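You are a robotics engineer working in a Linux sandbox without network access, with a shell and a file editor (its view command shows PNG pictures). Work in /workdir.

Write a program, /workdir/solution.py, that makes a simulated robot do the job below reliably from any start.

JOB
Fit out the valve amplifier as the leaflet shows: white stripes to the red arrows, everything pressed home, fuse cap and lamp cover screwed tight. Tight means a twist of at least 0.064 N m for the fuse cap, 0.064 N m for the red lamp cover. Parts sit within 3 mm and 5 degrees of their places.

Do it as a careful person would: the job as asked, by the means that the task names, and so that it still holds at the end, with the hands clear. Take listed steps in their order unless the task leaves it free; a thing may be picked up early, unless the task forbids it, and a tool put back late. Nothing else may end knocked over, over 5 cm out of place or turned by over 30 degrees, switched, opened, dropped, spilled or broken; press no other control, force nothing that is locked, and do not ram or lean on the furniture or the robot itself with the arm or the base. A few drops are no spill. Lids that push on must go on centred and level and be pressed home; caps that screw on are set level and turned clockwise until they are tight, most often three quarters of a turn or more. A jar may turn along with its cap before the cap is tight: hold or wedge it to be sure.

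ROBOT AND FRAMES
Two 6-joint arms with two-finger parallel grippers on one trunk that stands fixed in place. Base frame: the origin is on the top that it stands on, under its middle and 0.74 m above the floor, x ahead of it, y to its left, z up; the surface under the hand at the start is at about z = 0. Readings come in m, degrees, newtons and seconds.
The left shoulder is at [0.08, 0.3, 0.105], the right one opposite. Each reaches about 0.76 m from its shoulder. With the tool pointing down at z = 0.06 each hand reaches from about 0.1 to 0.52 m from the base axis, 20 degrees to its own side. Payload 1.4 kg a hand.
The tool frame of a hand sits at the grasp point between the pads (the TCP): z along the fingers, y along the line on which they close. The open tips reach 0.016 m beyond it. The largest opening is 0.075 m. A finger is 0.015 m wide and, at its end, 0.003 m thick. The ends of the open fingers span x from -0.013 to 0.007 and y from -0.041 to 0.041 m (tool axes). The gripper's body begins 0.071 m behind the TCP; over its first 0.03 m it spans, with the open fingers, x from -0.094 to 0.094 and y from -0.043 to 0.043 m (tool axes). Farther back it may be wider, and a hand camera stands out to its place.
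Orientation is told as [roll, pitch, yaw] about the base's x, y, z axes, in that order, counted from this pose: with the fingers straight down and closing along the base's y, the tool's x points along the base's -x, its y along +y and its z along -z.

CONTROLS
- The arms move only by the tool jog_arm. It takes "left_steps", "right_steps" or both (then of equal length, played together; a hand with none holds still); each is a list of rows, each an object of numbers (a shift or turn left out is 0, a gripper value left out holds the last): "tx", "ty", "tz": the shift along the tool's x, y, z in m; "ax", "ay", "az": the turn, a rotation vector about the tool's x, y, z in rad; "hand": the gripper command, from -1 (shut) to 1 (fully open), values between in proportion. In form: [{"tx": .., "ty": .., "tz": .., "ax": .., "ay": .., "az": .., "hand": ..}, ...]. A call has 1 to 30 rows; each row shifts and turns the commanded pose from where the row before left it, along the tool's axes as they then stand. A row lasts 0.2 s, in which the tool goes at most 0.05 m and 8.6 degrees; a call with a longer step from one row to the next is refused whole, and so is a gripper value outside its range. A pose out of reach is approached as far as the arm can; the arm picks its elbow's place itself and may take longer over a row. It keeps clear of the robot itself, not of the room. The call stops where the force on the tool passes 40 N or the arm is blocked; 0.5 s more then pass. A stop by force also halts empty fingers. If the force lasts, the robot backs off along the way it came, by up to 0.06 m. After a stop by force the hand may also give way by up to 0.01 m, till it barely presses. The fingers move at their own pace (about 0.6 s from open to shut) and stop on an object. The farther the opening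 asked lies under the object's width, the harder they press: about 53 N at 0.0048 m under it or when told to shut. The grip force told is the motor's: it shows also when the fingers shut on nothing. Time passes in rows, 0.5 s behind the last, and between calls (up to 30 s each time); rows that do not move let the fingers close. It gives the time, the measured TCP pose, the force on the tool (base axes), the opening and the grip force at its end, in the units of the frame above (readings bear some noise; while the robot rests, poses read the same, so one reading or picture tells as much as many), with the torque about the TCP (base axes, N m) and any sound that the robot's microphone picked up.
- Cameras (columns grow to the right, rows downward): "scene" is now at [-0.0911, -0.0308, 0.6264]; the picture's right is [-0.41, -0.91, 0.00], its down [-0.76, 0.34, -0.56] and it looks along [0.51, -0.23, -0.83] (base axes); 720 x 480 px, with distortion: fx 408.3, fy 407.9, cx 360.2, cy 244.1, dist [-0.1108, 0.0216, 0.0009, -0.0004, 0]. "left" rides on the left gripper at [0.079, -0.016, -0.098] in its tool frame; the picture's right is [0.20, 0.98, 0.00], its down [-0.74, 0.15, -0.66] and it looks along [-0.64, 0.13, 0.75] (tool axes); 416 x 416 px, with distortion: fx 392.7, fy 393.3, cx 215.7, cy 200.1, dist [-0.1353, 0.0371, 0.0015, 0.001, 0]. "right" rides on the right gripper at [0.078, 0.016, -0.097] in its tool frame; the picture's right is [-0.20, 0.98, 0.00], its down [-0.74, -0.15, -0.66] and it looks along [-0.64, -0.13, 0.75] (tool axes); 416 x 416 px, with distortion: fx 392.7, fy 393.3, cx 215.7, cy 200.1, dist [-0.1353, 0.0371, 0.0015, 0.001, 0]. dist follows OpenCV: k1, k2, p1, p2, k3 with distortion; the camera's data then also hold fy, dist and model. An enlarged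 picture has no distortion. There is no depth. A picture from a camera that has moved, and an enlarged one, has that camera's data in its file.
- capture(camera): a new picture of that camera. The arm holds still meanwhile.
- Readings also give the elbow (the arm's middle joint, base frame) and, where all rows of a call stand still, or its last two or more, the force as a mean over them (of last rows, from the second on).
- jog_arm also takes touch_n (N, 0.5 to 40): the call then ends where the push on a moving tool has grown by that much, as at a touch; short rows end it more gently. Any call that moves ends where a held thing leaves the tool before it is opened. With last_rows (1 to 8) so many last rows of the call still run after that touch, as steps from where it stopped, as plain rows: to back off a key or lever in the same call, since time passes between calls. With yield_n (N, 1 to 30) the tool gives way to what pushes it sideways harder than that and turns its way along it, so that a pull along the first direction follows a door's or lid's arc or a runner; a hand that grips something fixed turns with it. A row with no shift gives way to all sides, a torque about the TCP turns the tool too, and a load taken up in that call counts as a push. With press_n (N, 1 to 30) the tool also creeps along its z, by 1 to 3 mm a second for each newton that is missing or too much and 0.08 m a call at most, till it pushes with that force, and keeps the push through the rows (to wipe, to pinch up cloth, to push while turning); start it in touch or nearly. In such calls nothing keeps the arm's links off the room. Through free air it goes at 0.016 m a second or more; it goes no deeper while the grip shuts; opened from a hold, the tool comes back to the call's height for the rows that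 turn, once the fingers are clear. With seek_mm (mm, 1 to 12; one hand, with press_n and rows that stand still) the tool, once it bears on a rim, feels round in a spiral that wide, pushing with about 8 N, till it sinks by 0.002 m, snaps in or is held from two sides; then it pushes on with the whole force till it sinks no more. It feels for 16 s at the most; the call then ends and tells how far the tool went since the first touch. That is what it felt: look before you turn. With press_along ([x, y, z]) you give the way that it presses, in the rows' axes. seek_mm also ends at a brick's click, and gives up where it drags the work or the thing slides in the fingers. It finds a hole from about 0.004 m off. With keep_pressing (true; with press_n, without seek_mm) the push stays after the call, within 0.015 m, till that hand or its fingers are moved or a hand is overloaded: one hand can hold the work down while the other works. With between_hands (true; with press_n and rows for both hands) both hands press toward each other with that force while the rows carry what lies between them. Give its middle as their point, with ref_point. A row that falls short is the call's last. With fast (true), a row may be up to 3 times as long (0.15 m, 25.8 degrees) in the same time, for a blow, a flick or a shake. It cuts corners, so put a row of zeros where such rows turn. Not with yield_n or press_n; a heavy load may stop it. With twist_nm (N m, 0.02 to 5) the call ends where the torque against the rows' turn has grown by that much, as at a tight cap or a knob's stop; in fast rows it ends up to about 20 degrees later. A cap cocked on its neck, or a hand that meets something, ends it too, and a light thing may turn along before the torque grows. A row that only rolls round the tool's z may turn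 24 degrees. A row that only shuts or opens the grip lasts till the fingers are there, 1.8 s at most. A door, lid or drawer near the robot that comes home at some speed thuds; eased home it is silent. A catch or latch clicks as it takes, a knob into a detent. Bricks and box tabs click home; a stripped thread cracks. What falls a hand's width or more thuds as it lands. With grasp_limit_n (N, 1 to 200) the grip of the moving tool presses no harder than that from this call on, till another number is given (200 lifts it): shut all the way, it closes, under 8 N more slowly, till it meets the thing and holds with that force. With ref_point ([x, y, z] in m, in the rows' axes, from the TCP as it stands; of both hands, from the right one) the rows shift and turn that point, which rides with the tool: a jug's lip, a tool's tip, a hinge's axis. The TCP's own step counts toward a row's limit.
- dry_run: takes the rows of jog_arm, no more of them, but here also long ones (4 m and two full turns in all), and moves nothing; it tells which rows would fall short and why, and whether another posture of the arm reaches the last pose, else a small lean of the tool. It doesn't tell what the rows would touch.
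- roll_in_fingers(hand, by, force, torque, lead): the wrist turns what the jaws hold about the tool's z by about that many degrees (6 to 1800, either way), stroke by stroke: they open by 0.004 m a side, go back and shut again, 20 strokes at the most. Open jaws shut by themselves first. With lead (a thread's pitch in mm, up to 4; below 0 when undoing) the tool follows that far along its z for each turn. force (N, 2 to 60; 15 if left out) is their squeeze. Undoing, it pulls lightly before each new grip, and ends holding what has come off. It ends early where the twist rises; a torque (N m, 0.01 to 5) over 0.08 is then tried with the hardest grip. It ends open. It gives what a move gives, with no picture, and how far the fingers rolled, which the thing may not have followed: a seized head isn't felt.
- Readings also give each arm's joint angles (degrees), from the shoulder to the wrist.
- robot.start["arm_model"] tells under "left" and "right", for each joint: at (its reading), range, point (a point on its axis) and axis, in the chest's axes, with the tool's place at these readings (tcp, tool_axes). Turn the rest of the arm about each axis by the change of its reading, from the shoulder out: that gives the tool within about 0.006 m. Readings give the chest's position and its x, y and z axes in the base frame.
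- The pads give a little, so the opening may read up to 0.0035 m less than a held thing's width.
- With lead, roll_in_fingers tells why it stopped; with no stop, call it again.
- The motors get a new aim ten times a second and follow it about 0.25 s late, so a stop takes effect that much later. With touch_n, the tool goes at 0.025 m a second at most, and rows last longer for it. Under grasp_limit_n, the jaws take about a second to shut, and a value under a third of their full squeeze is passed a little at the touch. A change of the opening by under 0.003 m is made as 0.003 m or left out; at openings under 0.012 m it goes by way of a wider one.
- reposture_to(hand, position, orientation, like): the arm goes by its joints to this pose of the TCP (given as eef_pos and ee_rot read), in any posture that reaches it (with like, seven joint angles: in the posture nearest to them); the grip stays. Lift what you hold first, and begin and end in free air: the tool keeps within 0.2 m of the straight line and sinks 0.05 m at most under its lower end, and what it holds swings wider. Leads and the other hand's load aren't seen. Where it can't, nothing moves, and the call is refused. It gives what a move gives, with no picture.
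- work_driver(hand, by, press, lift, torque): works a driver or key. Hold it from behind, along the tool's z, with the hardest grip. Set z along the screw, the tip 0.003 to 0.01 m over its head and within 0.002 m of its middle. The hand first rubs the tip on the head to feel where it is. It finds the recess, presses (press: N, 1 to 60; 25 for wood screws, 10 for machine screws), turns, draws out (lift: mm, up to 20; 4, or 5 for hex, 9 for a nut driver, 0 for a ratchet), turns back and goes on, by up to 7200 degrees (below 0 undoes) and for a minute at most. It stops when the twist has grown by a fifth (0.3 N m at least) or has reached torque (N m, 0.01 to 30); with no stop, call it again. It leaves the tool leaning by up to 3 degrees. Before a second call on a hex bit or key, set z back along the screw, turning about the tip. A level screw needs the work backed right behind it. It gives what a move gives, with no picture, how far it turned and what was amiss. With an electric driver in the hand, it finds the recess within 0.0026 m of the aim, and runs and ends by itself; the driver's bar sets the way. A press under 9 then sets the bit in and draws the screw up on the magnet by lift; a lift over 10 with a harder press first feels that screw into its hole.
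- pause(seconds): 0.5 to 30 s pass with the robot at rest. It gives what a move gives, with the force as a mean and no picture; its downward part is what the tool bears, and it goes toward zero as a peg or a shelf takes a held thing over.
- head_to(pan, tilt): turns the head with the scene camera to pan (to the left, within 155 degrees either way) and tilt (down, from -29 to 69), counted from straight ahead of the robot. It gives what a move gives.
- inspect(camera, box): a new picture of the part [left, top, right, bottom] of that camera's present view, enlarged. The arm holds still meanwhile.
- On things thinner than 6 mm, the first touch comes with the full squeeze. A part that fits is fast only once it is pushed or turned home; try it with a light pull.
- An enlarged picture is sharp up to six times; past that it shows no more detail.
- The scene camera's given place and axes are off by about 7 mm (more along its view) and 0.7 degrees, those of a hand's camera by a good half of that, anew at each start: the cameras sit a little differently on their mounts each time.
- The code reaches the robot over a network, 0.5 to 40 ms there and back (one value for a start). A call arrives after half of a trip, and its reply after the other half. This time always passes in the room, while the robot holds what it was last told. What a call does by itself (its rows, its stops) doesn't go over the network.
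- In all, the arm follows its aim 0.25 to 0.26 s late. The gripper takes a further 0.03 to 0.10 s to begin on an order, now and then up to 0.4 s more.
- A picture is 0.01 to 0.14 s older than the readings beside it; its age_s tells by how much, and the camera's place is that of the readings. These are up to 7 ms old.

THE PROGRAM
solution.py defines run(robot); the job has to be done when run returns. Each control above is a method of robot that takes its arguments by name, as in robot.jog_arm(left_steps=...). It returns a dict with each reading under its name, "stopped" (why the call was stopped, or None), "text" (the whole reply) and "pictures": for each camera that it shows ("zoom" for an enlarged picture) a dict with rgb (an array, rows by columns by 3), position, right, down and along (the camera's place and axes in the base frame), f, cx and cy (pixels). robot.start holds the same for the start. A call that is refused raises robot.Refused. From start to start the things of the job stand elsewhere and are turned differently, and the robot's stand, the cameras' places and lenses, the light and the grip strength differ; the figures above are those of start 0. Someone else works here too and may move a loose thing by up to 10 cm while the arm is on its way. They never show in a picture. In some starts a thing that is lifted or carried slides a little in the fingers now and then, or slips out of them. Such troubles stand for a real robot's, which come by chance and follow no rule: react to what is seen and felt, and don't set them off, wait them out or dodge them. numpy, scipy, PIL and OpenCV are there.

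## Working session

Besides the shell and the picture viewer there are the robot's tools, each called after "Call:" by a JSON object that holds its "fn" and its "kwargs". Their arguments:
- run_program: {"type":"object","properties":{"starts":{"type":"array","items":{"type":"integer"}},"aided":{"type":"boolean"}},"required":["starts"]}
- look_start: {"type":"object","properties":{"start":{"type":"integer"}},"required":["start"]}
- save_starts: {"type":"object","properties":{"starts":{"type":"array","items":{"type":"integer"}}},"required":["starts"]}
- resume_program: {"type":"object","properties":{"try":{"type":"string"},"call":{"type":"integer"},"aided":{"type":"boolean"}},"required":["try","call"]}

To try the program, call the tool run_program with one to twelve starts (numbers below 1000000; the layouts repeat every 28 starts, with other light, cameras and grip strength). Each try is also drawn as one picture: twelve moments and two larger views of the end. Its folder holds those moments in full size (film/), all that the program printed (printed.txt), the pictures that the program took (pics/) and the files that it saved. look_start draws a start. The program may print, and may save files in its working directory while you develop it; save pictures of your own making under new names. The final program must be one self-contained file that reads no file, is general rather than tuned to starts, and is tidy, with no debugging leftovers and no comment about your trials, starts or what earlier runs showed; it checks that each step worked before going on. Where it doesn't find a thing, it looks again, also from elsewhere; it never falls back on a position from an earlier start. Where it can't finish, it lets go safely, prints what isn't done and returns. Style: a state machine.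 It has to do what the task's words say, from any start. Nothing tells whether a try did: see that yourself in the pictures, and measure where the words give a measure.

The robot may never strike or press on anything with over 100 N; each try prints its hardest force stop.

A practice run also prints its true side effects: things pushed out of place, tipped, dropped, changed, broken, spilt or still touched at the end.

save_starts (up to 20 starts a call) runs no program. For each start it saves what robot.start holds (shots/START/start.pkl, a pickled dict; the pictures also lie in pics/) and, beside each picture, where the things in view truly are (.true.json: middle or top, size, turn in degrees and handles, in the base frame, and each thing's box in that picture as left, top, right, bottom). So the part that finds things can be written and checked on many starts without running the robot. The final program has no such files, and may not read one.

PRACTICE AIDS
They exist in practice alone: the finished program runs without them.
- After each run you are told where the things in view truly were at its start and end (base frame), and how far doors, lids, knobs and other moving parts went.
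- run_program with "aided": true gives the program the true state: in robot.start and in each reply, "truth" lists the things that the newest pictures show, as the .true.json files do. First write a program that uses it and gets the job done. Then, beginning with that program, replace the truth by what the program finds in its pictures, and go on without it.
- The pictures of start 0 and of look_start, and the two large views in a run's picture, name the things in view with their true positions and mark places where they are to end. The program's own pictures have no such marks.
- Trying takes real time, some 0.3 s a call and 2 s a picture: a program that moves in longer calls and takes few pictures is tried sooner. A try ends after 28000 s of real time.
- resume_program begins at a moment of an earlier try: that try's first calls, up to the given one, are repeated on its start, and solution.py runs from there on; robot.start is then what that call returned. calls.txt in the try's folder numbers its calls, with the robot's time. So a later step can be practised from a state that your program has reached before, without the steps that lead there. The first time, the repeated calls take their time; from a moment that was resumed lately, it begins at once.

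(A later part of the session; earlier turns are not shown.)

```bash
cd /workdir; cut -c1-210 runs/026_start9/log.txt
```

```text
  41 prepare cpu 1.9 
  49    rack scene n 6 True el 55 d [-0.7  0. ] -0.0 cam moved [0.6 0.  0.8] [ 0.  -0.1 -0. ]
  49 survey cpu 22.0 [('cream knob', 1), ('valve shield', 1)] unseen 836
  49 search cpu 0.0 [('cream knob', 1), ('valve shield', 1)] unseen 836
  49 choose cpu 1.1 === tall valve at [-189.4  286.9   14.8] stands 0 may_seat 1 cost 3.7 left
  74    check #1 q 0.40 moved [-0.4 -1.4  2.3] stripe 0 or 1 err [-6.4  3.   1.6] tyaw -65/-156 ttilt 90
  76    check #2 q 0.40 moved [-1.  -0.7  3.2] stripe 0 or 1 err [-7.2  2.1  3.9] tyaw -65/-155 ttilt 90
  76 approach cpu 1.1 
  80    take w 30.0 miss [-0.4 -0.6 -0.7] F [0.3 1.7 1.7] g 56.2
  81    inhand #3 q 0.38 reg 0 stripe 0 d [0.4 2.7 4.3] [-2.7 -0.3  0. ] foot [-150.4  302.5   51.3] err [-11.8  -1.1   8.4] tyaw -63/-155 ttilt 90
  81 grasp cpu 0.3 
  86 carry cpu 0.7 -> lay [-185.3 -347.2   16. ] toolz [  4.4  -0.8 -99.9]
  86    inhand #4 q 0.39 reg 0 stripe 0 d [0.  0.3 0.1] [0.2 0.  0. ] foot [-183.  -349.8   36.4] err [ 0.3 -7.4  5.4] tyaw -99/-180 ttilt 93
  92 set_down cpu 0.3 
  92 choose cpu 1.0 === tall valve at [-235.3 -348.4   16. ] stands 0 may_seat 1 cost 2.5 right
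  95    check #5 q 0.36 moved [ 5.6 -1.1 -0. ] stripe 0 or 1 err [ 3.6 -7.1  1.4] tyaw -90/180 ttilt 90
 101    check #6 q 0.42 moved [-2.6 -1.2 -3.1] stripe 0 or 1 err [ 1.1 -9.2 -0. ] tyaw -90/-179 ttilt 90
 101 approach cpu 1.2 
 105    take w 30.0 miss [0.9 0.3 0.2] F [-0.2 -0.6  0.8] g 56.0
 106    inhand #7 q 0.41 reg 0 stripe 0 d [-0.3 -0.1 -0.2] [-0.1  0.3 -0. ] foot [-202.4 -350.2   38.3] err [ 1.  -8.3 -0.5] tyaw -88/-179 ttilt 90
 106 grasp cpu 0.3 
 114    rack right n 2 True el 55 d [-2.8 -0.3] -0.0 cam moved [-0.3 -1.6 -2.4] [-0.3  0.2 -0.1]
 117 carry cpu 2.0 -> hole [-78.7 260.1   8. ] toolz [-36.5  66.3 -65.4]
 117    inhand #8 q 0.48 reg 0 stripe 0 d [ 0.4  2.2 -0. ] [0.6 0.1 0. ] foot [-77.5 254.4  38. ] err [-8.3 -1.4  1.9] tyaw -76/-150 ttilt 2
 117    rack right n 0 False el 0 d [0. 0.] 0.0 cam moved [ 0. -0.  0.] [0. 0. 0.]
 118    inhand #9 q 0.50 reg 0 stripe 0 d [-0.6  0.3  0.6] [-0.2  0.2 -0. ] foot [-83.3 257.1  38.9] err [-8.6 -1.4  2.8] tyaw -77/-151 ttilt 1
 118    rack right n 0 False el -0 d [0. 0.] 0.0 cam moved [ 0.  0. -0.] [0. 0. 0.]
 122    hover miss [ 1.2 -1.2 -0.1]
 126    push 4.0 foot [-81.2 254.9  10.7] F [-1.5  0.   2.5]
 127    slide [ 0.7  0.7 -0. ] -> True foot [-81.4 255.8  11.3] aim [-81.5 259.8   8. ]
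 130 set_down cpu 0.8 
 130 choose cpu 1.2 === tall valve at [-81.5 259.8  58. ] stands 1 may_seat 1 cost 0.7 right
 135    rack right n 2 True el 33 d [2.8 2.9] -0.8 cam moved [-0.5 -1.1 -0.9] [-0.3 -0.   0.1]
 135    check #10 q 0.48 moved [-1.4 -3.7  1.6] stripe 1 or 1 err [-6.8  2.6  1.6] tyaw -77/-167 ttilt 0
 135    level 1.6 -> [ 0.4 -0.1 -0.6]
 135 approach cpu 0.4 
 140    take w 30.4 miss [-1.3  0.2  0.6] F [-0.6  0.7  1.1] g 55.8
 141    inhand #11 q 0.55 reg 0 stripe 1 d [ 1.3 -0.2  2.3] [-0.4  1.3  0.9] foot [-81.4 260.5  35.5] err [-8.7  2.2  3.5] tyaw -77/-166 ttilt 0
 141 grasp cpu 0.3 
 144 carry cpu 0.2 -> SEAT [62. 96. 45.] toolz [ 25.3  -1.8 -96.7]
 144    inhand #12 q 0.48 reg 0 stripe 1 d [ 0.2  0.1 -0.2] [-0.1  0.1 -0. ] foot [61.5 96.2 73.2] err [-4.   2.3 -0.8] tyaw -91/179 ttilt 1
 144    holder [ 58.5 100.1  55.5] d [-3.4  4.2  0. ]
 145    inhand #13 q 0.49 reg 0 stripe 1 d [-0.4 -0.5  0.2] [-0.1  0.2 -0. ] foot [ 59.9 100.2  73.8] err [-3.8  3.1 -0.2] tyaw -92/178 ttilt 1
 145    holder [58.7 99.9 55.5] d [ 0.2 -0.2  0. ]
 147    hover miss [-0.1  0.1  0.3]
 150    lower -> True foot [ 59.8 100.1  46.1] aim [58.7 99.9 45. ]
 151    push 9.0 foot [59.2 99.9 45. ] F [-1.2 -0.5  6.9]
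 152    push 18.0 foot [58.7 99.7 43.6] F [-0.9 -1.8 13.8]
 154    ! jog_arm heard: snap
 154    push 23.0 foot [ 57.7 100.   42.4] F [-3.1 -1.7 18. ]
 157 insert cpu 0.6 
 157    CONFIRM #14 tall valve q 0.46 d [ 1.7 -3.4  1. ] tilt 1.0 err [-3.7  4.   0. ] tyaw -92/179 ttilt 0 stripe 1 0.4 TRUEYAW -91.0
 157 confirm cpu 0.3 
 157 choose cpu 0.6 === tall valve at [-127.6  127.9   15.5] stands 0 may_seat 1 cost 4.4 right
 160    check #15 q 0.38 moved [1.1 0.9 2.5] stripe 0 or 1 err [-0.8  1.7  1.9] tyaw -38/-129 ttilt 90
 163    check #16 q 0.30 moved [-4.5  1.6 -3.7] stripe 0 or 1 err [-4.7  2.8 -0.6] tyaw -38/-128 ttilt 90
 165    check #17 q 0.40 moved [-2.2 -1.3  5.5] stripe 0 or 1 err [-7.4  1.9  4.2] tyaw -38/-129 ttilt 90
 165 approach cpu 1.7 
 169    take w 30.4 miss [ 0.8 -0.8  0.4] F [-0.3 -1.   1.5] g 56.1
 170    inhand #18 q 0.36 reg 0 stripe 0 d [-0.6 -0.  -0.3] [0.1 0.7 0. ] foot [-116.7  159.    44.5] err [-6.   1.   3.3] tyaw -34/-128 ttilt 89
 170 grasp cpu 0.3 
 175 carry cpu 0.7 -> lay [-185.3 -347.2   16. ] toolz [ 18.2  -0.8 -98.3]
 175    inhand #19 q 0.37 reg 0 stripe 0 d [0.3 0.2 0.2] [0.  0.1 0. ] foot [-184.4 -347.2   36.6] err [ 0.9 -7.4  4.5] tyaw -93/180 ttilt 93
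 180 set_down cpu 0.3 
 180 choose cpu 0.6 === tall valve at [-235.3 -348.4   16. ] stands 0 may_seat 1 cost 2.2 right
 183    check #20 q 0.36 moved [ 2.7 -2.6 -0. ] stripe 0 or 1 err [ 3.8 -7.7  1.5] tyaw -90/180 ttilt 90
 189    check #21 q 0.44 moved [-2.2 -0.9 -2.9] stripe 0 or 1 err [ 1.6 -9.5  0.1] tyaw -90/-179 ttilt 90
 189    level -0.9 -> [ 0.1 -0.   0.1]
 189 approach cpu 1.3 
 193    take w 29.6 miss [ 0.6 -0.9  2. ] F [-0.6 -1.5 -0.4] g 56.2
 194    inhand #22 q 0.40 reg 0 stripe 0 d [ 1.5 -0.4  0.7] [-0.2 -0.9  0. ] foot [-205.7 -351.9   37.5] err [ 1.7 -8.2 -0.2] tyaw -90/-180 ttilt 90
 194 grasp cpu 0.3 
 201    rack right n 3 True el 70 d [-1.1 -2.9] 0.6 cam moved [ 1.3 -0.6 -0.6] [-0.1 -0.2 -0.1]
 204 carry cpu 2.1 -> hole [-79.2 264.2   8. ] toolz [-33.9  67.3 -65.7]
 204    inhand #23 q 0.49 reg 0 stripe 0 d [-0.   2.1  0.1] [ 0.6 -0.1 -0. ] foot [-77.8 259.3  41.9] err [-8.2 -1.7  2.9] tyaw -107/-167 ttilt 1
 204    rack right n 0 False el 1 d [0. 0.] 0.0 cam moved [0. 0. 0.] [0. 0. 0.]
 208    hover miss [ 1.2 -0.8  2.7]
 212    push 4.0 foot [-82.6 256.    9.5] F [-1.3  0.6  1.5]
 213    slide [ 0.7  0.7 -0. ] -> True foot [-82.8 257.2  10.4] aim [-79.9 260.2   8. ]
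 216 set_down cpu 0.4 
 216 choose cpu 0.6 === tall valve at [-79.9 260.2  58. ] stands 1 may_seat 1 cost 0.5 right
 222    rack right n 1 False el 33 d [0. 0.] 0.0 cam moved [ 0. -0.  0.] [0. 0. 0.]
 222    check #24 q 0.48 moved [-1.1  0.5  2.3] stripe 1 or 1 err [-7.   2.5  2.2] tyaw -108/161 ttilt 0
 222    level 2.2 -> [-0.1 -0.1 -0.5]
 222 approach cpu 0.3 
 226    take w 30.0 miss [-0.9 -0.7  1.7] F [0.9 1.7 1.4] g 56.0
 227    inhand #25 q 0.48 reg 0 stripe 1 d [-0.1 -0.4  0.3] [-0.7  0.1  0.8] foot [-81.7 258.8  33.9] err [-6.9  1.5  1.9] tyaw -107/162 ttilt 0
 227 grasp cpu 0.3 
 230 carry cpu 0.3 -> SEAT [62. 34. 45.] toolz [ 26.5   4.2 -96.3]
 230    inhand #26 q 0.47 reg 0 stripe 1 d [-0.1  0.1  0.4] [-0.1  0.4 -0.1] foot [60.7 34.2 74.6] err [-2.   2.5 -1.4] tyaw -91/178 ttilt 1
 230    holder [59.2 37.5 55.5] d [-2.7  3.5  0. ]
 235    hover miss [-0.8  0.4  0.2]
 238    lower -> True foot [60.3 37.4 44.9] aim [59.2 37.5 45. ]
 239    push 9.0 foot [59.4 37.6 44.2] F [-0.4  0.3  7.5]
 240    push 18.0 foot [58.9 37.2 43.1] F [-2.2 -1.7 14.5]
 242    push 23.0 foot [58.5 37.2 42.5] F [-1.   0.3 18.8]
 245 insert cpu 0.4 
 245    CONFIRM #27 tall valve q 0.48 d [ 0.6 -3.4  0.8] tilt 1.3 err [-3.2  3.5 -1. ] tyaw -91/179 ttilt 0 stripe 1 -0.0 TRUEYAW -90.0
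 245 confirm cpu 0.3 
 245 choose cpu 0.0 
 247    CONFIRM #28 tall valve q 0.46 d [ 0.7 -1.6 -0.3] tilt 1.0 err [-3.2  3.5 -1. ] tyaw -91/179 ttilt 0 stripe 0 0.0 TRUEYAW -90.0
 252    hover miss [ 0.2 -0.1 -1.8]
 255    push 9 foot [ 60.   34.1 145.2] F [-0.8  0.4  6.3]
 256    push 18 foot [ 56.7  32.5 143.8] F [ 0.2  0.2 14.4]
 257    ! jog_arm heard: snap
 257    push 25 foot [ 58.6  33.4 142.1] F [-2.5 -0.9 19.3]
 260 press cpu 0.3 
 260    CONFIRM #29 tall valve q 0.43 d [ 0.5 -3.2 -1.7] tilt 0.8 err [-3.2  3.5  0. ] tyaw -91/179 ttilt 0 stripe 0 0.0 TRUEYAW -90.0
 260 confirm cpu 0.2 
 260 choose cpu 0.5 === rectifier valve at [ 44.  321.6  63.5] stands 1 may_seat 1 cost 2.1 right
 263    check #30 q 0.58 moved [-3.   1.1  0.6] stripe 1 or 1 err [-8.5  2.6  1.1] tyaw -91/178 ttilt 0
 266    rack right n 3 True el 18 d [-0.9 -0.4] 0.3 cam moved [ 1.5 -1.6 -0.2] [-0.3 -0.3 -0.1]
 266    check #31 q 0.54 moved [ 2.2 -1.   1.4] stripe 1 or 1 err [-8.   1.2  2.5] tyaw -91/178 ttilt 0
 266    level 1.5 -> [ 0.3 -0.1 -0.4]
 266 approach cpu 0.9 
 269    take w 36.4 miss [-0.2 -1.3  0.1] F [1.1 2.1 1.3] g 55.7
 270    inhand #32 q 0.49 reg 0 stripe 1 d [ 3.  -0.8  0.6] [-1.2 -1.7 -0.3] foot [ 40.1 319.7  35.6] err [-8.5  0.7  2.5] tyaw -91/177 ttilt 2
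 270 grasp cpu 0.3 
 274    rack right n 4 True el 42 d [ 1.  -2.4] -0.2 cam moved [-1.1 -2.9 -3.7] [-0.7  0.2  0. ]
 278 carry cpu 0.3 -> hole [-79.9 260.2   8. ] toolz [ 17.9  49.7 -84.9]
 278    inhand #33 q 0.56 reg 0 stripe 1 d [-0.2 -0.5  0.3] [-0.4  0.3 -0.1] foot [-82.3 258.8  40.2] err [-9.4 -2.1  1.2] tyaw -61/-153 ttilt 2
 278    rack right n 4 True el 17 d [0.7 0.5] 0.2 cam moved [ 5.  -0.6  3.5] [-0.  -1.  -0.2]
 282    hover miss [ 0.6 -0.7  1.4]
 287    push 4.0 foot [-81.2 253.3  10.6] F [0.5 0.7 2.3]
 288    slide [-0.5 -0.9  0. ] -> True foot [-81.4 254.6  11. ] aim [-78.9 257.4   8. ]
 291 set_down cpu 0.4 
 291 choose cpu 0.4 === rectifier valve at [-78.9 257.4  64. ] stands 1 may_seat 1 cost 0.7 right
 294    rack right n 0 False el 41 d [0. 0.] 0.0 cam moved [-0. -0.  0.] [0. 0. 0.]
 294    check #34 q 0.52 moved [-1.2 -1.4  1.7] stripe 1 or 1 err [-5.4  0.3  2.7] tyaw -61/-152 ttilt 0
 294    level 1.7 -> [-0.1 -0.1 -0.3]
 294 approach cpu 0.3 
 298    take w 37.2 miss [-1.4 -1.3 -0.5] F [-1.6 -1.8  0.3] g 55.7
 300    inhand #35 q 0.60 reg 0 stripe 1 d [ 0.1 -2.7  0.5] [-2.1  0.5  0.5] foot [-81.4 256.5  36.4] err [-7.1  0.8  2.3] tyaw -61/-152 ttilt 2
 300 grasp cpu 0.3 
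 303 carry cpu 0.3 -> SEAT [ 62. -32.  45.] toolz [ 13.5  -4.  -99. ]
 303    inhand #36 q 0.53 reg 0 stripe 1 d [ 0.2 -0.3  0.4] [-0.2  0.3  0.4] foot [ 60.5 -29.9  74.4] err [-0.5  0.9 -1.6] tyaw -91/179 ttilt 0
 303    holder [ 61.4 -30.1  55.5] d [-0.5  1.9  0. ]
 306    hover miss [-0.  -0.8  0.2]
 309    lower -> True foot [ 62.7 -30.3  44.5] aim [ 61.4 -30.1  45. ]
 310    push 9.0 foot [ 62.3 -30.8  43.8] F [0.5 0.4 7.9]
 311    push 18.0 foot [ 61.5 -30.1  42.4] F [-1.8 -0.2 14.1]
 313    push 23.0 foot [ 61.5 -29.5  41.6] F [-2.2 -1.1 19.2]
 316 insert cpu 0.3 
 316    CONFIRM #37 rectifier valve q 0.50 d [-0.6 -1.4  0.9] tilt 0.3 err [-1.   1.9 -1. ] tyaw -91/179 ttilt 0 stripe 1 0.2 TRUEYAW -90.0
 316 confirm cpu 0.3 
 316 choose cpu 0.0 
 318    CONFIRM #38 rectifier valve q 0.55 d [-2.9 -0.2  0.6] tilt 0.4 err [-1.   1.9 -1. ] tyaw -91/179 ttilt 0 stripe 0 -0.0 TRUEYAW -90.0
 321    hover miss [-0.6 -0.6  0.2]
 323    push 9 foot [ 56.1 -31.  156.1] F [-5.2 -1.   3.3]
 324    push 18 foot [ 54.2 -32.5 154.8] F [-1.1  0.  13.3]
 326    ! jog_arm heard: snap
 326    push 25 foot [ 55.1 -32.  152.9] F [ 0.5  0.7 19.9]
 329 press cpu 0.3 
 329    CONFIRM #39 rectifier valve q 0.54 d [-1.5  0.3 -0.7] tilt 0.5 err [-1.   1.9  1. ] tyaw -91/179 ttilt 0 stripe 0 -0.0 TRUEYAW -90.0
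 329 confirm cpu 0.2 
 329 choose cpu 2.7 === blue capacitor at [123.  381.9  17.3] stands 0 may_seat 1 cost 4.0 left
 335    check #40 q 0.45 moved [-1.8 -1.5  1.9] stripe 0 or 1 err [-8.3 -0.4  2.5] tyaw -91/-3 ttilt 90
 341    check #41 q 0.65 moved [ 6.6  0.9 -3.2] stripe 0 or 1 err [-1.6  1.4 -1.4] tyaw -91/-1 ttilt 90
 341    level -1.4 -> [ 0.1 -0.   0.3]
 341 approach cpu 0.8 
 345    take w 32.0 miss [1.6 1.1 2.7] F [-0.7 -0.2 -0.4] g 56.1
 346    inhand #42 q 0.55 reg 0 stripe 0 d [-1.5 -1.4  0.4] [-0.1  0.9 -0. ] foot [ 78.4 382.6  43.7] err [-1.1  2.4 -2.3] tyaw -87/-0 ttilt 91
 346 grasp cpu 0.3 
 349 carry cpu 0.1 -> lay [-286.1  271.    17. ] toolz [ 20.7 -12.2 -97.1]
 349    inhand #43 q 0.54 reg 0 stripe 0 d [ 0.3 -0.5  0.5] [-0.2 -0.   0. ] foot [-285.9  274.9   36.2] err [-1.5 -1.7  3.9] tyaw -119/-30 ttilt 90
 355 set_down cpu 0.3 
 355 choose cpu 2.6 === blue capacitor at [-250.1  251.4   17. ] stands 0 may_seat 1 cost 2.2 right
 359    check #44 q 0.56 moved [0.6 5.5 0. ] stripe 0 or 1 err [-1.4 -1.4  0.9] tyaw -120/-31 ttilt 90
 366    check #45 q 0.61 moved [-5.2  2.2  5.1] stripe 0 or 1 err [-6.5  1.1  5.1] tyaw -120/-30 ttilt 90
 366    level 5.1 -> [ 0.2 -0.4 -0.9]
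 366 approach cpu 0.8 
 370    take w 32.4 miss [ 2.  -0.2  0.4] F [-0.1 -0.1  0.5] g 56.1
 371    inhand #46 q 0.52 reg 0 stripe 0 d [ 0.2  0.8 -0.6] [ 0.4 -0.2 -0. ] foot [-281.4  268.7   48. ] err [-6.  -0.9  3.9] tyaw -119/-30 ttilt 90
 371 grasp cpu 0.3 
 374    rack right n 3 True el 42 d [-1.4 -0.9] 0.1 cam moved [ 0.5 -2.9 -2.4] [-0.6 -0.1 -0.1]
 377 carry cpu 0.3 -> hole [-78.9 257.4   8. ] toolz [ 45.4  73.2 -50.8]
 377    inhand #47 q 0.58 reg 0 stripe 0 d [-0.4 -0.1 -0.6] [-0.3  0.2 -0. ] foot [-79.8 256.1  38.6] err [-7.9  0.4  2.6] tyaw -112/148 ttilt 2
 377    rack right n 2 True el -10 d [-0.   0.7] 0.1 cam moved [ 3.3 -2.6  0.5] [-0.2 -0.3 -0.5]
 381    hover miss [-0.7 -0.7 -3.6]
 386    push 4.0 foot [-81.1 254.   11.2] F [1.8 1.1 0.4]
 387    slide [ 0.5  0.9 -0. ] -> True foot [-80.7 255.1  11.8] aim [-80.2 256.8   8. ]
 390 set_down cpu 0.4 
 390 choose cpu 3.4 === blue capacitor at [-80.2 256.8  49. ] stands 1 may_seat 1 cost 0.6 right
 396    rack right n 3 True el 34 d [2.2 0. ] 0.0 cam moved [-1.4 -1.4 -1.8] [-0.4  0.1  0.1]
 396    check #48 q 0.60 moved [-3.2 -1.   1.4] stripe 1 or 1 err [-6.2 -0.2  1.4] tyaw -112/157 ttilt 0
 396    level 1.4 -> [ 0.4 -0.1 -0.6]
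 396 approach cpu 0.4 
 401    take w 32.0 miss [-0.2  0.3  1.4] F [0.3 1.5 0.3] g 55.8
 402    inhand #49 q 0.59 reg 0 stripe 1 d [ 0.1 -1.   2. ] [-1.5  1.4  0.4] foot [-80.8 256.2  37.5] err [-7.2  0.8  3.4] tyaw -111/158 ttilt 2
 402 grasp cpu 0.3 
 405 carry cpu 0.2 -> SEAT [ -2. -62.  45.] toolz [ 23.6   3.7 -97.1]
 405    inhand #50 q 0.53 reg 19 stripe 1 d [ 0.3 -0.1  0. ] [-0.  -0.2  0.3] foot [ -3.5 -61.2  70.7] err [-1.6  0.1  0.7] tyaw -90/179 ttilt 2
 405    holder [ -2.2 -62.1  55.5] d [-0.2 -0.1  0. ]
 411    hover miss [-0.2  1.  -0.5]
 420    push 8.0 foot [-10.2 -62.7  59.3] F [ 1.1 -0.7  4.1]
 420    stir 7.0 from 60.1
 428    push 8.0 foot [-10.1 -62.7  59.1] F [ 0.  -0.4  7.5]
 428    stir 7.0 from 59.3
 428    lower -> False foot [-10.1 -62.7  59.1] aim [ -2.2 -62.1  45. ]
 428    inhand #51 q 0.52 reg 16 stripe 1 d [-0.6  0.1 -0.7] [ 0.1 -0.  -0.2] foot [ -9.4 -62.3  59. ] err [-0.8 -1.  -0. ] tyaw -91/178 ttilt 1
 428    holder [ -2.2 -62.1  55.5] d [0. 0. 0.]
 431    hover miss [ 0.6 -0.6 -0.4]
 434    lower -> True foot [ -1.4 -62.2  46.8] aim [ -2.2 -62.1  45. ]
 436    push 9.0 foot [ -2.2 -62.   46.4] F [1.8 0.  7.3]
 437    push 18.0 foot [ -2.7 -61.7  45. ] F [-0.3 -1.2 15.5]
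 438    ! jog_arm heard: snap
 438    push 23.0 foot [ -2.7 -61.8  44. ] F [ 2.3 -2.5 19.2]
 442 insert cpu 0.8 
 442    CONFIRM #52 blue capacitor q 0.46 d [-0.3 -0.2 -0.1] tilt 0.8 err [-0.7 -0.1  0. ] tyaw -91/179 ttilt 0 stripe 1 -0.2 TRUEYAW -90.0
 442 confirm cpu 0.3 
 442 choose cpu 2.2 === blue capacitor at [154.3 255.3  17.2] stands 0 may_seat 1 cost 10.0 left
 449    check #53 q 0.58 moved [ 1.3 -0.9  1.8] stripe 0 or 1 err [-5.9  2.6  2.5] tyaw 173/83 ttilt 90
 457    check #54 q 0.63 moved [ 3.   1.1 -8. ] stripe 0 or 1 err [-2.7  3.6 -5.2] tyaw 173/83 ttilt 90
 457    level -5.2 -> [ 0.2 -0.6  1.7]
 457 TROUBLE in approach : there is no hold on the blue capacitor
 457 recover cpu 0.0 
 457 search cpu 0.0 [('cream knob', 1), ('valve shield', 1)] unseen 768
 457 choose cpu 2.9 === short valve at [208.  321.6  15.1] stands 0 may_seat 0 cost 4.3 left
 464    check #55 q 0.51 moved [ 3.7  1.9 -3.6] stripe 0 or 1 err [-0.8  4.1 -2.4] tyaw 87/-0 ttilt 91
 468    check #56 q 0.43 moved [-2.7 -1.2  0.5] stripe 0 or 1 err [-3.5  2.7 -2.5] tyaw 87/-0 ttilt 91
 468    level -2.6 -> [ 0.3 -0.1  0.8]
 468 approach cpu 1.1 
 472    take w 26.0 miss [0.1 0.2 0.9] F [-0.2 -0.1 -0.1] g 56.3
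 473    inhand #57 q 0.35 reg 0 stripe 0 d [-0.1 -0.3  0.5] [-0.3  0.7 -0. ] foot [156.6 321.2  42.1] err [-2.9  2.  -1.9] tyaw 87/-0 ttilt 91
 473 grasp cpu 0.4 
 476 carry cpu 0.1 -> lay [-172.   370.5   14.8] toolz [ 25.1  42.  -87.2]
 476    inhand #58 q 0.35 reg 0 stripe 0 d [-0.3  0.6  0.3] [0.1 0.9 0. ] foot [-172.2  366.3   38.6] err [-0.1 -0.5  2.2] tyaw 151/59 ttilt 90
 477    inhand #59 q 0.36 reg 0 stripe 0 d [ 0.2 -0.7  1. ] [-0.6 -0.1  0. ] foot [-171.4  368.8   36.3] err [-0.2  0.5  2.6] tyaw 156/61 ttilt 89
 482 set_down cpu 0.7 
 482 choose cpu 2.0 === blue capacitor at [160.7 257.3  13.9] stands 0 may_seat 1 cost 9.9 left
 486    check #60 q 0.56 moved [-0.2 -3.7  3.3] stripe 0 or 1 err [-1.   1.7 -1. ] tyaw 173/83 ttilt 90
 486 TROUBLE in approach : there is no hold on the blue capacitor
 486 recover cpu 0.0 
 486 search cpu 0.0 [('cream knob', 1), ('valve shield', 1)] unseen 608
 486 choose cpu 2.1 
 486 choose cpu 2.1 
 486 choose cpu 2.1 
 486 choose cpu 2.2 
 486 choose cpu 2.0 
 486 choose cpu 2.0 
 486 choose cpu 2.0 
 486 choose cpu 2.0 
 486 choose cpu 2.0 
 486 choose cpu 0.0 
 509 finish cpu 0.0 
 509 END real 474 cpu 100
```

```bash
cd /workdir; cut -c1-210 runs/026_start18/log.txt
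```

```text
  39 prepare cpu 2.0 
  47    rack scene n 7 True el 56 d [-0.4 -0. ] 0.3 cam moved [0.7 0.1 0.8] [ 0.  -0.1 -0. ]
  47 survey cpu 19.0 [('cream knob', 2), ('valve shield', 1), ('pilot bulb', 1), ('tall valve', 2), ('fuse cap', 1)] unseen 1031
  68 search cpu 1.2 [('cream knob', 2), ('valve shield', 1), ('pilot bulb', 1), ('tall valve', 2), ('fuse cap', 1)] unseen 890
  70    GIVE UP cream knob [ 113.9 -297.    16.8]
  70 search cpu 2.0 [('cream knob', 2), ('tall valve', 2), ('fuse cap', 1)] unseen 839
  70 search cpu 0.0 [('cream knob', 2), ('tall valve', 2), ('fuse cap', 1)] unseen 839
  70 choose cpu 3.4 === short valve at [-73.5 314.4  45.6] stands 1 may_seat 1 cost 0.3 right
  80    check #1 q 0.58 moved [-7.7  5.2  0.7] stripe 1 or 1 err [-6.7 -0.1  0.3] tyaw -91/180 ttilt 0
  84    rack right n 3 True el 42 d [-3.5  5.1] -0.3 cam moved [ 3.3 -2.2  2.1] [-0.1 -0.5 -0.3]
  84    check #2 q 0.52 moved [ 7.1 -5.5  1.3] stripe 1 or 1 err [-4.   0.6  1.6] tyaw -91/179 ttilt 0
  84    level 1.6 -> [ 0.6 -0.  -0.6]
  84 approach cpu 1.8 
  88    take w 26.5 miss [-2.5 -0.3  2.9] F [-1.7 -1.9 -0.3] g 57.9
  89    inhand #3 q 0.55 reg 0 stripe 1 d [-0.3 -0.2 -0.4] [-0.1  1.   0.9] foot [-76.9 318.9  29.8] err [-4.2  0.8  0.8] tyaw -91/180 ttilt 1
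  89 grasp cpu 0.3 
  91 carry cpu 0.1 -> SEAT [ -2. 136.  45.] toolz [ 12.1  -1.2 -99.3]
  91    inhand #4 q 0.53 reg 24 stripe 1 d [-0.3  0.1 -0.3] [-0.1  0.4  0.4] foot [ -0.8 135.2  70.1] err [-1.5  0.6  0.1] tyaw -92/180 ttilt 2
  91    holder [ -2.1 136.   55.5] d [-0.1  0.   0. ]
  94    hover miss [ 0.6 -0.3  1. ]
  97    lower -> True foot [ -2.4 135.4  45.7] aim [ -2.1 136.   45. ]
  98    push 9.0 foot [ -2.4 134.8  44.6] F [0.1 0.5 7.7]
 100    push 18.0 foot [ -2.4 134.5  43.6] F [ 0.3 -0.6 16.9]
 101    push 23.0 foot [ -2.6 134.6  42.7] F [-2.9 -1.4 19.8]
 104 insert cpu 0.3 
 104    CONFIRM #5 short valve q 0.54 d [-0.9 -0.1  0.3] tilt 1.1 err [-0.6  0.  -1. ] tyaw -92/179 ttilt 0 stripe 1 -1.5 TRUEYAW -91.0
 104 confirm cpu 0.2 
 104 choose cpu 0.0 
 105    CONFIRM #6 short valve q 0.50 d [-0.9 -0.2  0.7] tilt 1.0 err [-0.6  0.  -1. ] tyaw -92/179 ttilt 0 stripe 1 -1.5 TRUEYAW -91.0
 107    hover miss [-0.  -0.9 -1.7]
 110    push 9 foot [ -3.2 134.3 120.8] F [-0.8 -0.2  5.4]
 111    push 18 foot [ -3.8 134.3 119.6] F [-0.1  0.8 16.4]
 112    ! jog_arm heard: snap
 112    push 25 foot [ -3.4 134.5 117.8] F [-2.1 -1.2 19.6]
 115 press cpu 0.3 
 115    CONFIRM #7 short valve q 0.53 d [-0.5 -0.   0.1] tilt 0.1 err [-0.6  0.   0. ] tyaw -92/179 ttilt 0 stripe 1 -0.8 TRUEYAW -91.0
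 115 confirm cpu 0.3 
 115 choose cpu 3.0 === short valve at [-154.   380.9   15.8] stands 0 may_seat 1 cost 2.7 left
 120    check #8 q 0.56 moved [-0.4  0.9 -0.5] stripe 0 or 1 err [-6.7  1.4  1.1] tyaw -114/158 ttilt 91
 125    check #9 q 0.36 moved [1.5 0.7 2.5] stripe 0 or 1 err [-5.5  1.2  3.7] tyaw -114/159 ttilt 91
 125 approach cpu 1.1 
 129    take w 25.8 miss [0.3 0.3 0.5] F [ 0.3 -0.3  0.4] g 57.9
 130    inhand #10 q 0.36 reg 0 stripe 0 d [1.3 0.7 0. ] [ 0.2 -0.4 -0. ] foot [-141.3  378.7   37.3] err [-6.5  0.8  3.3] tyaw -112/159 ttilt 90
 130 grasp cpu 0.2 
 134    rack left n 6 True el 71 d [ 0.5 -3.4] -0.4 cam moved [ 0.2 -2.5  4.8] [-0.7 -0.   0.1]
 136 carry cpu 0.5 -> hole [-14.9 257.5   8. ] toolz [-35.8 -60.6 -71.1]
 136    inhand #11 q 0.40 reg 0 stripe 0 d [0.4 0.4 0. ] [ 0.3 -0.5 -0. ] foot [  7.  293.2  40.5] err [-2.1 -1.6  4.5] tyaw 41/-148 ttilt 1
 136    rack left n 3 True el 81 d [0.1 0.4] 0.0 cam moved [-0.4 -0.1 -0.5] [ 0.2 -0.1 -0.2]
 137    inhand #12 q 0.42 reg 0 stripe 0 d [-0.2  0.2  0. ] [-0.  0. -0.] foot [-15.2 256.2  37.1] err [-1.4 -0.1  3.1] tyaw 41/-148 ttilt 1
 137    rack left n 3 True el 81 d [0.2 0.4] 0.0 cam moved [-0.8 -0.9  0.3] [-0.1  0.1 -0.1]
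 140    hover miss [ 0.1  0.9 -1.6]
 145    push 4.0 foot [-16.3 258.8  10. ] F [-0.4 -1.6  1. ]
 146    slide [-0.9  0.5  0. ] -> True foot [-16.3 257.8   9.9] aim [-14.2 255.    8. ]
 148 set_down cpu 0.6 
 148 choose cpu 3.0 === short valve at [-14.2 255.   46. ] stands 1 may_seat 1 cost 0.3 right
 157    rack right n 3 True el 40 d [0.  3.7] 0.1 cam moved [ 3.1 -2.1  0. ] [-0.3 -0.5 -0.2]
 157    check #13 q 0.58 moved [-1.3  0.2  0.6] stripe 0 or 1 err [-2.3  0.6  0.6] tyaw 41/-87 ttilt 0
 157    level 0.6 -> [ 0.1  0.1 -0.1]
 160    rack right n 4 True el 41 d [-0.4  0.8] 0.3 cam moved [1.7 0.1 0. ] [ 0.  -0.3 -0.1]
 160    check #14 q 0.57 moved [ 0.2 -0.1  0. ] stripe 0 or 1 err [-2.   1.1  0.5] tyaw 41/142 ttilt 0
 160    level 0.5 -> [ 0.   0.1 -0. ]
 165    rack right n 3 True el 41 d [ 0.6 -0.1] -0.2 cam moved [-0.1 -1.  -0. ] [-0.2 -0.1  0.1]
 165    check #15 q 0.55 moved [-0.1 -0.1 -1.3] stripe 0 or 1 err [-1.9  1.5 -0.9] tyaw 41/-55 ttilt 0
 165    level -0.9 -> [-0.2  0.1  0.3]
 171    rack right n 3 True el 42 d [-1.3  0.2] 0.1 cam moved [ 1.8  0.1 -0.2] [ 0.  -0.2 -0.1]
 171    check #16 q 0.53 moved [0.4 0.  0.8] stripe 1 or 1 err [-2.4  1.5  0.1] tyaw 41/-48 ttilt 0
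 171    level 0.1 -> [-0.  0. -0.]
 171 approach cpu 1.2 
 175    take w 26.9 miss [-0.8  1.4  2.3] F [-1.5 -1.1  1.2] g 57.6
 176    inhand #17 q 0.53 reg 0 stripe 1 d [-0.3  0.9 -0. ] [ 0.8  0.8 -0.2] foot [-17.5 258.5  29.6] err [-3.5 -0.   0.6] tyaw 41/-48 ttilt 0
 176 grasp cpu 0.3 
 181 carry cpu 0.4 -> SEAT [-2. 74. 45.] toolz [ 12.6   2.1 -99.2]
 181    inhand #18 q 0.53 reg 25 stripe 1 d [-0.2 -0.2 -0.3] [0.  0.4 0.2] foot [-2.  73.  71.5] err [-0.8  0.1  0.5] tyaw -91/180 ttilt 1
 181    holder [-2.  74.1 55.5] d [0.  0.1 0. ]
 184    hover miss [-0.  -0.1  0.4]
 186    lower -> True foot [-1.8 73.5 46.1] aim [-2.  74.1 45. ]
 188    push 9.0 foot [-2.2 73.1 45. ] F [-1.3  0.5  8.1]
 189    push 18.0 foot [-2.2 72.8 44.2] F [ 0.1  0.4 16.2]
 190    ! jog_arm heard: snap
 190    push 23.0 foot [-2.6 72.2 42.9] F [-1.7  0.8 20.5]
 194 insert cpu 0.4 
 194    CONFIRM #19 short valve q 0.53 d [-0.5 -0.   0.1] tilt 0.2 err [-0.5  0.1  0. ] tyaw -91/179 ttilt 0 stripe 1 -0.2 TRUEYAW -90.0
 194 confirm cpu 0.3 
 194 choose cpu 2.2 === short valve at [-150.1  -68.3   14.2] stands 0 may_seat 1 cost 9.6 right
 202    check #20 q 0.48 moved [-0.4 -1.9  1.5] stripe 0 or 1 err [-0.1 -0.7  1.2] tyaw -95/-180 ttilt 91
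 210    check #21 q 0.54 moved [-0.3 -2.7 -0.8] stripe 0 or 1 err [-0.3 -2.8  1. ] tyaw -95/179 ttilt 91
 210    level 0.9 -> [-0. -0. -0.]
 210 approach cpu 4.1 
 214    take w 26.9 miss [ 1.2 -4.  -0. ] F [-2.3 -3.2  0.7] g 57.6
 215    inhand #22 q 0.48 reg 0 stripe 0 d [ 0.8 -1.5 -0.8] [-4.4  0.1 -0. ] foot [-112.7  -77.    46.9] err [ 0.4 -2.8  1.6] tyaw -84/-170 ttilt 91
 215 grasp cpu 0.3 
 218 carry cpu 0.1 -> lay [-196.1 -343.3   14.8] toolz [  7.4  -3.6 -99.7]
 218    inhand #23 q 0.55 reg 0 stripe 0 d [ 0.9 -0.6  0.2] [-0.4 -1.   0. ] foot [-197.5 -340.9   35.6] err [ 2.2 -5.6  3.8] tyaw -144/149 ttilt 93
 223 set_down cpu 0.3 
 223 choose cpu 0.6 === short valve at [-229.2 -324.6   14.1] stands 0 may_seat 1 cost 2.3 right
 225    check #24 q 0.48 moved [ 0.5  0.8 -0.2] stripe 0 or 1 err [ 3.4 -4.4  0.3] tyaw -123/151 ttilt 91
 231    check #25 q 0.53 moved [-2.4 -1.1  3.3] stripe 0 or 1 err [ 0.9 -5.8  3.2] tyaw -123/151 ttilt 91
 231    level 3.1 -> [-0.1  0.3 -0.5]
 231 approach cpu 0.8 
 234    take w 25.8 miss [ 2.6  2.  -2.9] F [-0.4  2.6  9.5] g 57.7
 236    inhand #26 q 0.60 reg 0 stripe 0 d [-0.3  0.2 -1.2] [-0.3  0.5 -0. ] foot [-217.  -334.3   40.5] err [ 0.8 -5.8  3.2] tyaw -120/152 ttilt 91
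 236 grasp cpu 0.3 
 243    rack right n 3 True el 42 d [-0.9 -1. ] 0.2 cam moved [ 1.8 -0.9  0.5] [-0.2 -0.4 -0.1]
 246 carry cpu 2.0 -> hole [-77.2 259.7   8. ] toolz [ 38.7  64.2 -66.2]
 246    inhand #27 q 0.60 reg 0 stripe 0 d [-0.1 -0.2 -0.3] [-0.4  0.  -0. ] foot [-77.3 256.7  36.3] err [-5.5  0.9  0.3] tyaw -138/163 ttilt 1
 246    rack right n 5 True el 1 d [ 0.6 -0.1] 0.1 cam moved [ 3.4 -1.5  0.7] [-0.4 -0.9 -0.1]
 247    inhand #28 q 0.60 reg 0 stripe 0 d [-0.  -0.3 -0.3] [-0.2  0.1 -0. ] foot [-78.  257.2  39. ] err [-2.3  0.1 -0. ] tyaw -138/163 ttilt 0
 247    rack right n 5 True el 0 d [ 0.5 -0.2] 0.0 cam moved [ 0.3  0.4 -0.1] [-0.1 -0.2  0.1]
 250    hover miss [-0.1 -1.2 -1.3]
 255    push 4.0 foot [-78.1 256.    7.6] F [-1.1 -0.1  6.1]
 256    slide [ 0.6  0.8 -0. ] -> True foot [-76.8 257.    8.2] aim [-76.8 257.8   8. ]
 259 set_down cpu 0.8 
 259 choose cpu 0.7 === short valve at [-76.8 257.8  46. ] stands 1 may_seat 1 cost 0.3 right
 262    rack right n 3 True el 42 d [-0.8  1.3] -0.1 cam moved [ 0.3 -0.8 -0.3] [-0.1  0.  -0.1]
 262    check #29 q 0.54 moved [-0.1 -0.5  0.7] stripe 1 or 1 err [-4.5  1.8  0.7] tyaw -138/131 ttilt 0
 262    level 0.7 -> [ 0.2 -0.1 -0.3]
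 264    rack right n 3 True el 41 d [-0.3 -0.6] -0.1 cam moved [-0.9 -1.1 -1.1] [-0.2  0.2  0. ]
 264    check #30 q 0.56 moved [ 0.6  0.2 -0.6] stripe 1 or 1 err [-4.1  1.4 -0.2] tyaw -138/133 ttilt 0
 264    level -0.2 -> [-0.  0.  0.]
 264 approach cpu 0.6 
 267    take w 26.5 miss [-1.1 -0.4  1.4] F [-0.5  0.2  0.5] g 57.9
 268    inhand #31 q 0.54 reg 0 stripe 1 d [-1.1  0.5  0.5] [ 0.5  0.7 -0.2] foot [-77.1 256.9  28.5] err [-4.   0.8  0.5] tyaw -138/133 ttilt 1
 268 grasp cpu 0.3 
 272 carry cpu 0.5 -> SEAT [-2. 12. 45.] toolz [ 13.5   0.5 -99.1]
 272    inhand #32 q 0.54 reg 19 stripe 1 d [-0.1 -0.2 -0.4] [-0.1  0.3  0.5] foot [-0.3  9.9 74.3] err [-1.4 -0.   0.3] tyaw -91/180 ttilt 1
 272    holder [-1.9 12.1 55.5] d [0.1 0.1 0. ]
 275    hover miss [ 0.  -0.6  0.1]
 278    lower -> True foot [-1.9 12.5 46.6] aim [-1.9 12.1 45. ]
 279    push 9.0 foot [-2.4 11.8 45.8] F [-1.9  1.4  6.4]
 281    push 18.0 foot [-2.3 11.4 44.5] F [-0.1  1.1 15.8]
 282    ! jog_arm heard: snap
 282    push 23.0 foot [-2.8 11.4 43.4] F [-0.5  0.4 20.5]
 286 insert cpu 0.4 
 286    CONFIRM #33 short valve q 0.56 d [-1.1  0.1  0.8] tilt 0.1 err [-0.4  0.1  0. ] tyaw -91/179 ttilt 0 stripe 1 -0.2 TRUEYAW -90.0
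 286 confirm cpu 0.2 
 286 choose cpu 2.0 === valve shield at [-186.3 -150.3   17.2] stands 0 may_seat 1 cost 3.3 right
 292    check #34 q 0.79 moved [-0.2 -5.6  2.3] stripe 0 or 1 err [-0.  -4.8  1.6] tyaw -65/19 ttilt 90
 296    check #35 q 0.76 moved [-0.5  1.   0.5] stripe 0 or 1 err [-0.4 -3.9  1.7] tyaw -65/19 ttilt 90
 296    level 2.2 -> [-0.   0.1 -0.1]
 296 approach cpu 0.9 
 300    take w 34.0 miss [ 0.4  0.3 -0.1] F [-0.4  0.5  1.5] g 57.9
 301    inhand #36 q 0.55 reg 0 stripe 1 d [-0.3  0.7  0.4] [-0.   0.2 -0. ] foot [-218.4 -166.4   53.3] err [ 1.  -2.6  1.8] tyaw -59/19 ttilt 90
 301 grasp cpu 0.3 
 305 carry cpu 0.2 -> lay [-175.1 -206.6   17.5] toolz [   0.1   -0.5 -100. ]
 305    inhand #37 q 0.58 reg 0 stripe 1 d [ 0.1 -0.2  0. ] [0.  0.2 0. ] foot [-174.3 -208.    39.7] err [ 0.1 -6.1  2.9] tyaw -166/-149 ttilt 91
 311 set_down cpu 0.3 
 311 choose cpu 2.0 === valve shield at [-205.2 -224.4   17.5] stands 0 may_seat 1 cost 1.8 right
 314    check #38 q 0.69 moved [0.4 0.1 2.3] stripe 0 or 1 err [ 0.6 -5.3  2. ] tyaw 119/-150 ttilt 90
 317    check #39 q 0.86 moved [-1.1 -0.1 -0.6] stripe 0 or 1 err [-0.6 -5.2  1.4] tyaw 119/-150 ttilt 90
 317    level 1.9 -> [-0.1 -0.1 -0.2]
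 317 approach cpu 0.7 
 321    take w 34.0 miss [-0.1  0.4  2. ] F [-0.8  0.2  0.5] g 57.3
 322    inhand #40 q 0.61 reg 0 stripe 1 d [ 0.2  0.  -0.7] [-0.8 -0.7  0. ] foot [-192.1 -220.3   44.8] err [-0.1 -5.4  2.4] tyaw 122/-151 ttilt 90
 322 grasp cpu 0.2 
 328 carry cpu 0.8 -> SEAT [ -2. 136.  55.] toolz [ 75.2  -2.  -65.9]
 328    inhand #41 q 0.75 reg 0 stripe 1 d [-0.   0.2 -0.4] [-0. -0.  0.] foot [ -1.5 133.1 134.2] err [-1.9  0.1  0.2] tyaw -174/90 ttilt 1
 330    hover miss [ 0.6 -0.  -0.4]
 344    push 8.0 foot [ -7.8 137.2  61.7] F [2.7 0.9 0.1]
 344    stir 7.0 from 77.5
 354    push 8.0 foot [ -5.3 136.5  55.7] F [0.7 0.3 6.9]
 354    stir 7.0 from 59.6
 354    lower -> True foot [ -5.3 136.5  55.7] aim [ -2. 136.  55.]
 355    push 9.0 foot [ -5.8 136.8  55. ] F [-1.  -1.1  7. ]
 356    push 18.0 foot [ -8.2 136.8  52.1] F [ 0.5  0.1 15.7]
 358    push 19.60278361420987 foot [ -9.3 136.7  49.5] F [ 0.8  0.  16.9]
 361 insert cpu 0.4 
 361    CONFIRM #42 valve shield q 0.72 d [-1.8  1.6  2.1] tilt 1.4 err [-0.5  0.  -1. ] tyaw -174/90 ttilt 0 
 361 confirm cpu 0.3 
 361 choose cpu 0.0 
 364    CONFIRM #43 valve shield q 0.54 d [-0.1  0.   2. ] tilt 0.2 err [-0.5  0.  -1. ] tyaw -174/90 ttilt 0 
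 368    hover miss [ 0.1 -0.4 -1.2]
 370    push 9 foot [ -3.  135.2 126.8] F [-2.1 -1.7  5.1]
 372    push 18 foot [ -5.  133.9 125.1] F [ 1.2  1.  15.7]
 373    ! jog_arm heard: snap
 373    push 25 foot [ -3.7 135.1 123.8] F [ 0.3  2.1 22.6]
 376 press cpu 0.4 
 376    CONFIRM #44 valve shield q 0.55 d [-0.5 -0.1  1.1] tilt 0.2 err [-0.5  0.   0. ] tyaw -174/90 ttilt 0 
 376 confirm cpu 0.3 
 376 choose cpu 1.8 === valve shield at [   9.4 -265.1   24.8] stands 0 may_seat 1 cost 3.4 right
 382    check #45 q 0.59 moved [ 1.2 -6.3  1.2] stripe 0 or 1 err [ 3.1 -2.3  0.5] tyaw 176/-97 ttilt 90
 384    check #46 q 0.64 moved [-0.1 -0.3  1.4] stripe 0 or 1 err [ 3.  -2.6  1.7] tyaw 176/-97 ttilt 90
 384    level 2.2 -> [-0.1 -0.  -0.3]
 384 approach cpu 0.9 
 387    take w 34.3 miss [-0.3  0.9  0.2] F [0.7 0.5 0.2] g 57.8
 389    inhand #47 q 0.54 reg 0 stripe 1 d [-0.6 -0.5 -0. ] [-0.6  0.3 -0. ] foot [  15.6 -238.2   58.6] err [ 2.2 -2.   2.1] tyaw 171/-97 ttilt 90
 389 grasp cpu 0.3 
 391 carry cpu 0.1 -> lay [-194.2 -324.3   17.5] toolz [   1.    -0.7 -100. ]
 391    inhand #48 q 0.64 reg 0 stripe 1 d [0.  0.  0.2] [0.1 0.1 0. ] foot [-192.5 -323.9   41.5] err [ 0.9 -5.5  4.5] tyaw 127/-180 ttilt 91
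 396 set_down cpu 0.3 
 396 choose cpu 1.4 === valve shield at [-229.2 -324.6   17.5] stands 0 may_seat 1 cost 1.8 right
 399    check #49 q 0.66 moved [1.2 1.  3. ] stripe 0 or 1 err [ 0.5 -5.5  2.9] tyaw 89/180 ttilt 90
 402    check #50 q 0.86 moved [-0.3  0.5  0. ] stripe 0 or 1 err [ 0.2 -4.9  2.8] tyaw 89/180 ttilt 90
 402    level 3.3 -> [-0.2  0.1 -0.4]
 402 approach cpu 0.6 
 406    take w 33.7 miss [0.7 0.1 1.7] F [-0.1  0.9 -0.6] g 58.5
 407    inhand #51 q 0.55 reg 0 stripe 1 d [ 0.2  0.4 -0.1] [-0.4 -0.6  0. ] foot [-213.  -323.3   46.8] err [ 0.5 -5.1  4. ] tyaw 96/179 ttilt 91
 407 grasp cpu 0.2 
 411 carry cpu 0.1 -> stand [-229.2 -324.6    0. ] toolz [ -0.7 -75.9 -65.1]
 411    inhand #52 q 0.81 reg 0 stripe 1 d [-0.3  0.4 -0.2] [-0.1 -0.1  0. ] foot [-230.7 -324.5   20.6] err [ 2.5 -3.5  4.6] tyaw 97/0 ttilt 1
 416 set_down cpu 0.2 
 416 choose cpu 1.7 === valve shield at [-229.2 -324.6   35. ] stands 1 may_seat 1 cost 0.5 right
 420    check #53 q 0.66 moved [-0.4 -5.8  4.4] stripe 0 or 1 err [ 1.1 -5.7  4.4] tyaw 97/0 ttilt 0
 420    level 4.4 -> [-0.   0.4 -0.5]
 420 approach cpu 0.6 
 424    take w 33.7 miss [-2.1 -0.1  0.7] F [ 0.7  0.8 -0.2] g 58.2
 426    inhand #54 q 0.72 reg 0 stripe 1 d [0.1 0.7 0.9] [ 0.4 -0.7 -0. ] foot [-230.2 -318.6   35.9] err [ 2.9 -4.4  4.9] tyaw 97/0 ttilt 1
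 426 grasp cpu 0.3 
 429 carry cpu 0.2 -> SEAT [-2. 74. 55.] toolz [ 29.   -1.2 -95.7]
 429    inhand #55 q 0.70 reg 11 stripe 1 d [ 0.3  0.1 -0. ] [ 0.1 -0.  -0. ] foot [ -0.5  73.4 134.1] err [-0.3 -0.6  0.1] tyaw -173/89 ttilt 0
 432    hover miss [-0.5 -0.7 -0.3]
 447    push 8.0 foot [-2.2 73.5 55.7] F [-0.3  1.   7.6]
 447    stir 7.0 from 59.1
 447    lower -> True foot [-2.2 73.5 55.7] aim [-2. 74. 55.]
 448    push 9.0 foot [-2.4 73.7 55.6] F [0.8 1.  9.1]
 450    push 18.0 foot [-3.1 73.7 54.6] F [-0.2  0.  16. ]
 451    push 23.0 foot [-3.4 73.6 53.8] F [-0.4  0.  19.6]
 454 insert cpu 0.4 
 454    CONFIRM #56 valve shield q 0.61 d [ 0.6 -0.2  1.7] tilt 0.2 err [-0.5  0.  -1. ] tyaw -174/89 ttilt 0 
 454 confirm cpu 0.3 
 454 choose cpu 0.0 
 457    CONFIRM #57 valve shield q 0.50 d [0.3 0.  1.6] tilt 0.1 err [-0.5  0.  -1. ] tyaw -174/89 ttilt 0 
 459    hover miss [ 0.4 -0.6 -1.1]
 462    push 9 foot [ -2.3  73.5 126.9] F [-0.6 -0.2  7. ]
 463    push 18 foot [ -4.3  72.7 125.5] F [ 0.5 -0.6 15.5]
 464    ! jog_arm heard: snap
 464    push 25 foot [ -2.8  73.9 124.2] F [ 0.6 -0.7 21.4]
 467 press cpu 0.4 
 467    CONFIRM #58 valve shield q 0.55 d [-0.4  0.   0.8] tilt 0.2 err [-0.5  0.   0. ] tyaw -174/89 ttilt 0 
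 467 confirm cpu 0.3 
 467 choose cpu 1.2 === valve shield at [ 163.  -463.1   18.3] stands 0 may_seat 1 cost 9.2 right
 472    check #59 q 0.76 moved [1.7 2.4 2.3] stripe 0 or 1 err [5.3 1.9 1.9] tyaw -75/9 ttilt 90
 475    check #60 q 0.69 moved [ 0.9 -2.   0.1] stripe 0 or 1 err [ 6.1 -0.2  2. ] tyaw -75/9 ttilt 90
 475    level 2.5 -> [-0.2  0.2 -1.1]
 475 approach cpu 1.8 
 479    take w 33.3 miss [0.  0.9 3. ] F [-9.5  9.3  1.2] g 57.8
 480    inhand #61 q 0.63 reg 0 stripe 1 d [-0.7 -0.2  0.3] [-1.9  2.  -0. ] foot [ 117.2 -457.2   47. ] err [5.  0.5 2.7] tyaw 103/11 ttilt 88
 480 grasp cpu 0.3 
 484 carry cpu 0.1 -> lay [-175.1 -206.6   17.5] toolz [-23.6 -13.8 -96.2]
 484    inhand #62 q 0.74 reg 0 stripe 1 d [-0.2 -0.2  0.9] [-0.2  0.2 -0. ] foot [-174.2 -205.5   38.9] err [ 0.2 -6.4  1.9] tyaw -65/-150 ttilt 91
 488 set_down cpu 0.3 
 488 choose cpu 0.6 === valve shield at [-205.2 -224.4   17.5] stands 0 may_seat 1 cost 1.9 right
 490    check #63 q 0.69 moved [0.8 1.4 1.3] stripe 0 or 1 err [-1.  -6.   2.2] tyaw -60/-150 ttilt 90
 492    check #64 q 0.87 moved [-0.3  0.7 -0.6] stripe 0 or 1 err [-1.3 -5.2  1.5] tyaw -60/-150 ttilt 90
 492    level 1.0 -> [-0.1 -0.  -0.1]
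 492 approach cpu 0.6 
 496    take w 33.3 miss [0.6 0.2 1.2] F [ 0.5  1.1 -0.1] g 58.1
 497    inhand #65 q 0.68 reg 0 stripe 1 d [-0.1  0.2  0.5] [-0.9  0.5 -0. ] foot [-192.5 -215.7   44.9] err [-0.2 -5.5  1.6] tyaw -62/-150 ttilt 91
 497 grasp cpu 0.2 
 502 carry cpu 0.3 -> SEAT [-2. 12. 55.] toolz [ 73.2  18.3 -65.6]
 502    inhand #66 q 0.84 reg 0 stripe 1 d [-0.1 -0.2 -0.8] [ 0.1 -0.  -0. ] foot [ -2.1  12.5 133.3] err [-0.6  0.6  0.3] tyaw 179/127 ttilt 1
 503    hover miss [-0.6  0.7  0.3]
 515    ! jog_arm heard: pop
 516    push 8.0 foot [-6.7 10.8 61.4] F [4.  1.6 1.5]
 516    stir 7.0 from 77.3
 519    lower -> True foot [-0.8 11.3 59.5] aim [-2. 12. 55.]
 519 TROUBLE in insert : the valve shield has loosened what is under it
 521 recover cpu 0.0 
 524 carry cpu 0.1 -> stand [-229.2 -324.6    0. ] toolz [ 72.4 -19.5 -66.1]
 524    inhand #67 q 0.89 reg 0 stripe 1 d [0.1 0.3 0.1] [ 0.1 -0.  -0. ] foot [-228.1 -325.    19.9] err [ 2.6 -5.1  4.9] tyaw 149/98 ttilt 1
 529 set_down cpu 0.3 
 529 TIME LIMIT
 532 finish cpu 0.1 
 532 END real 509 cpu 81
```

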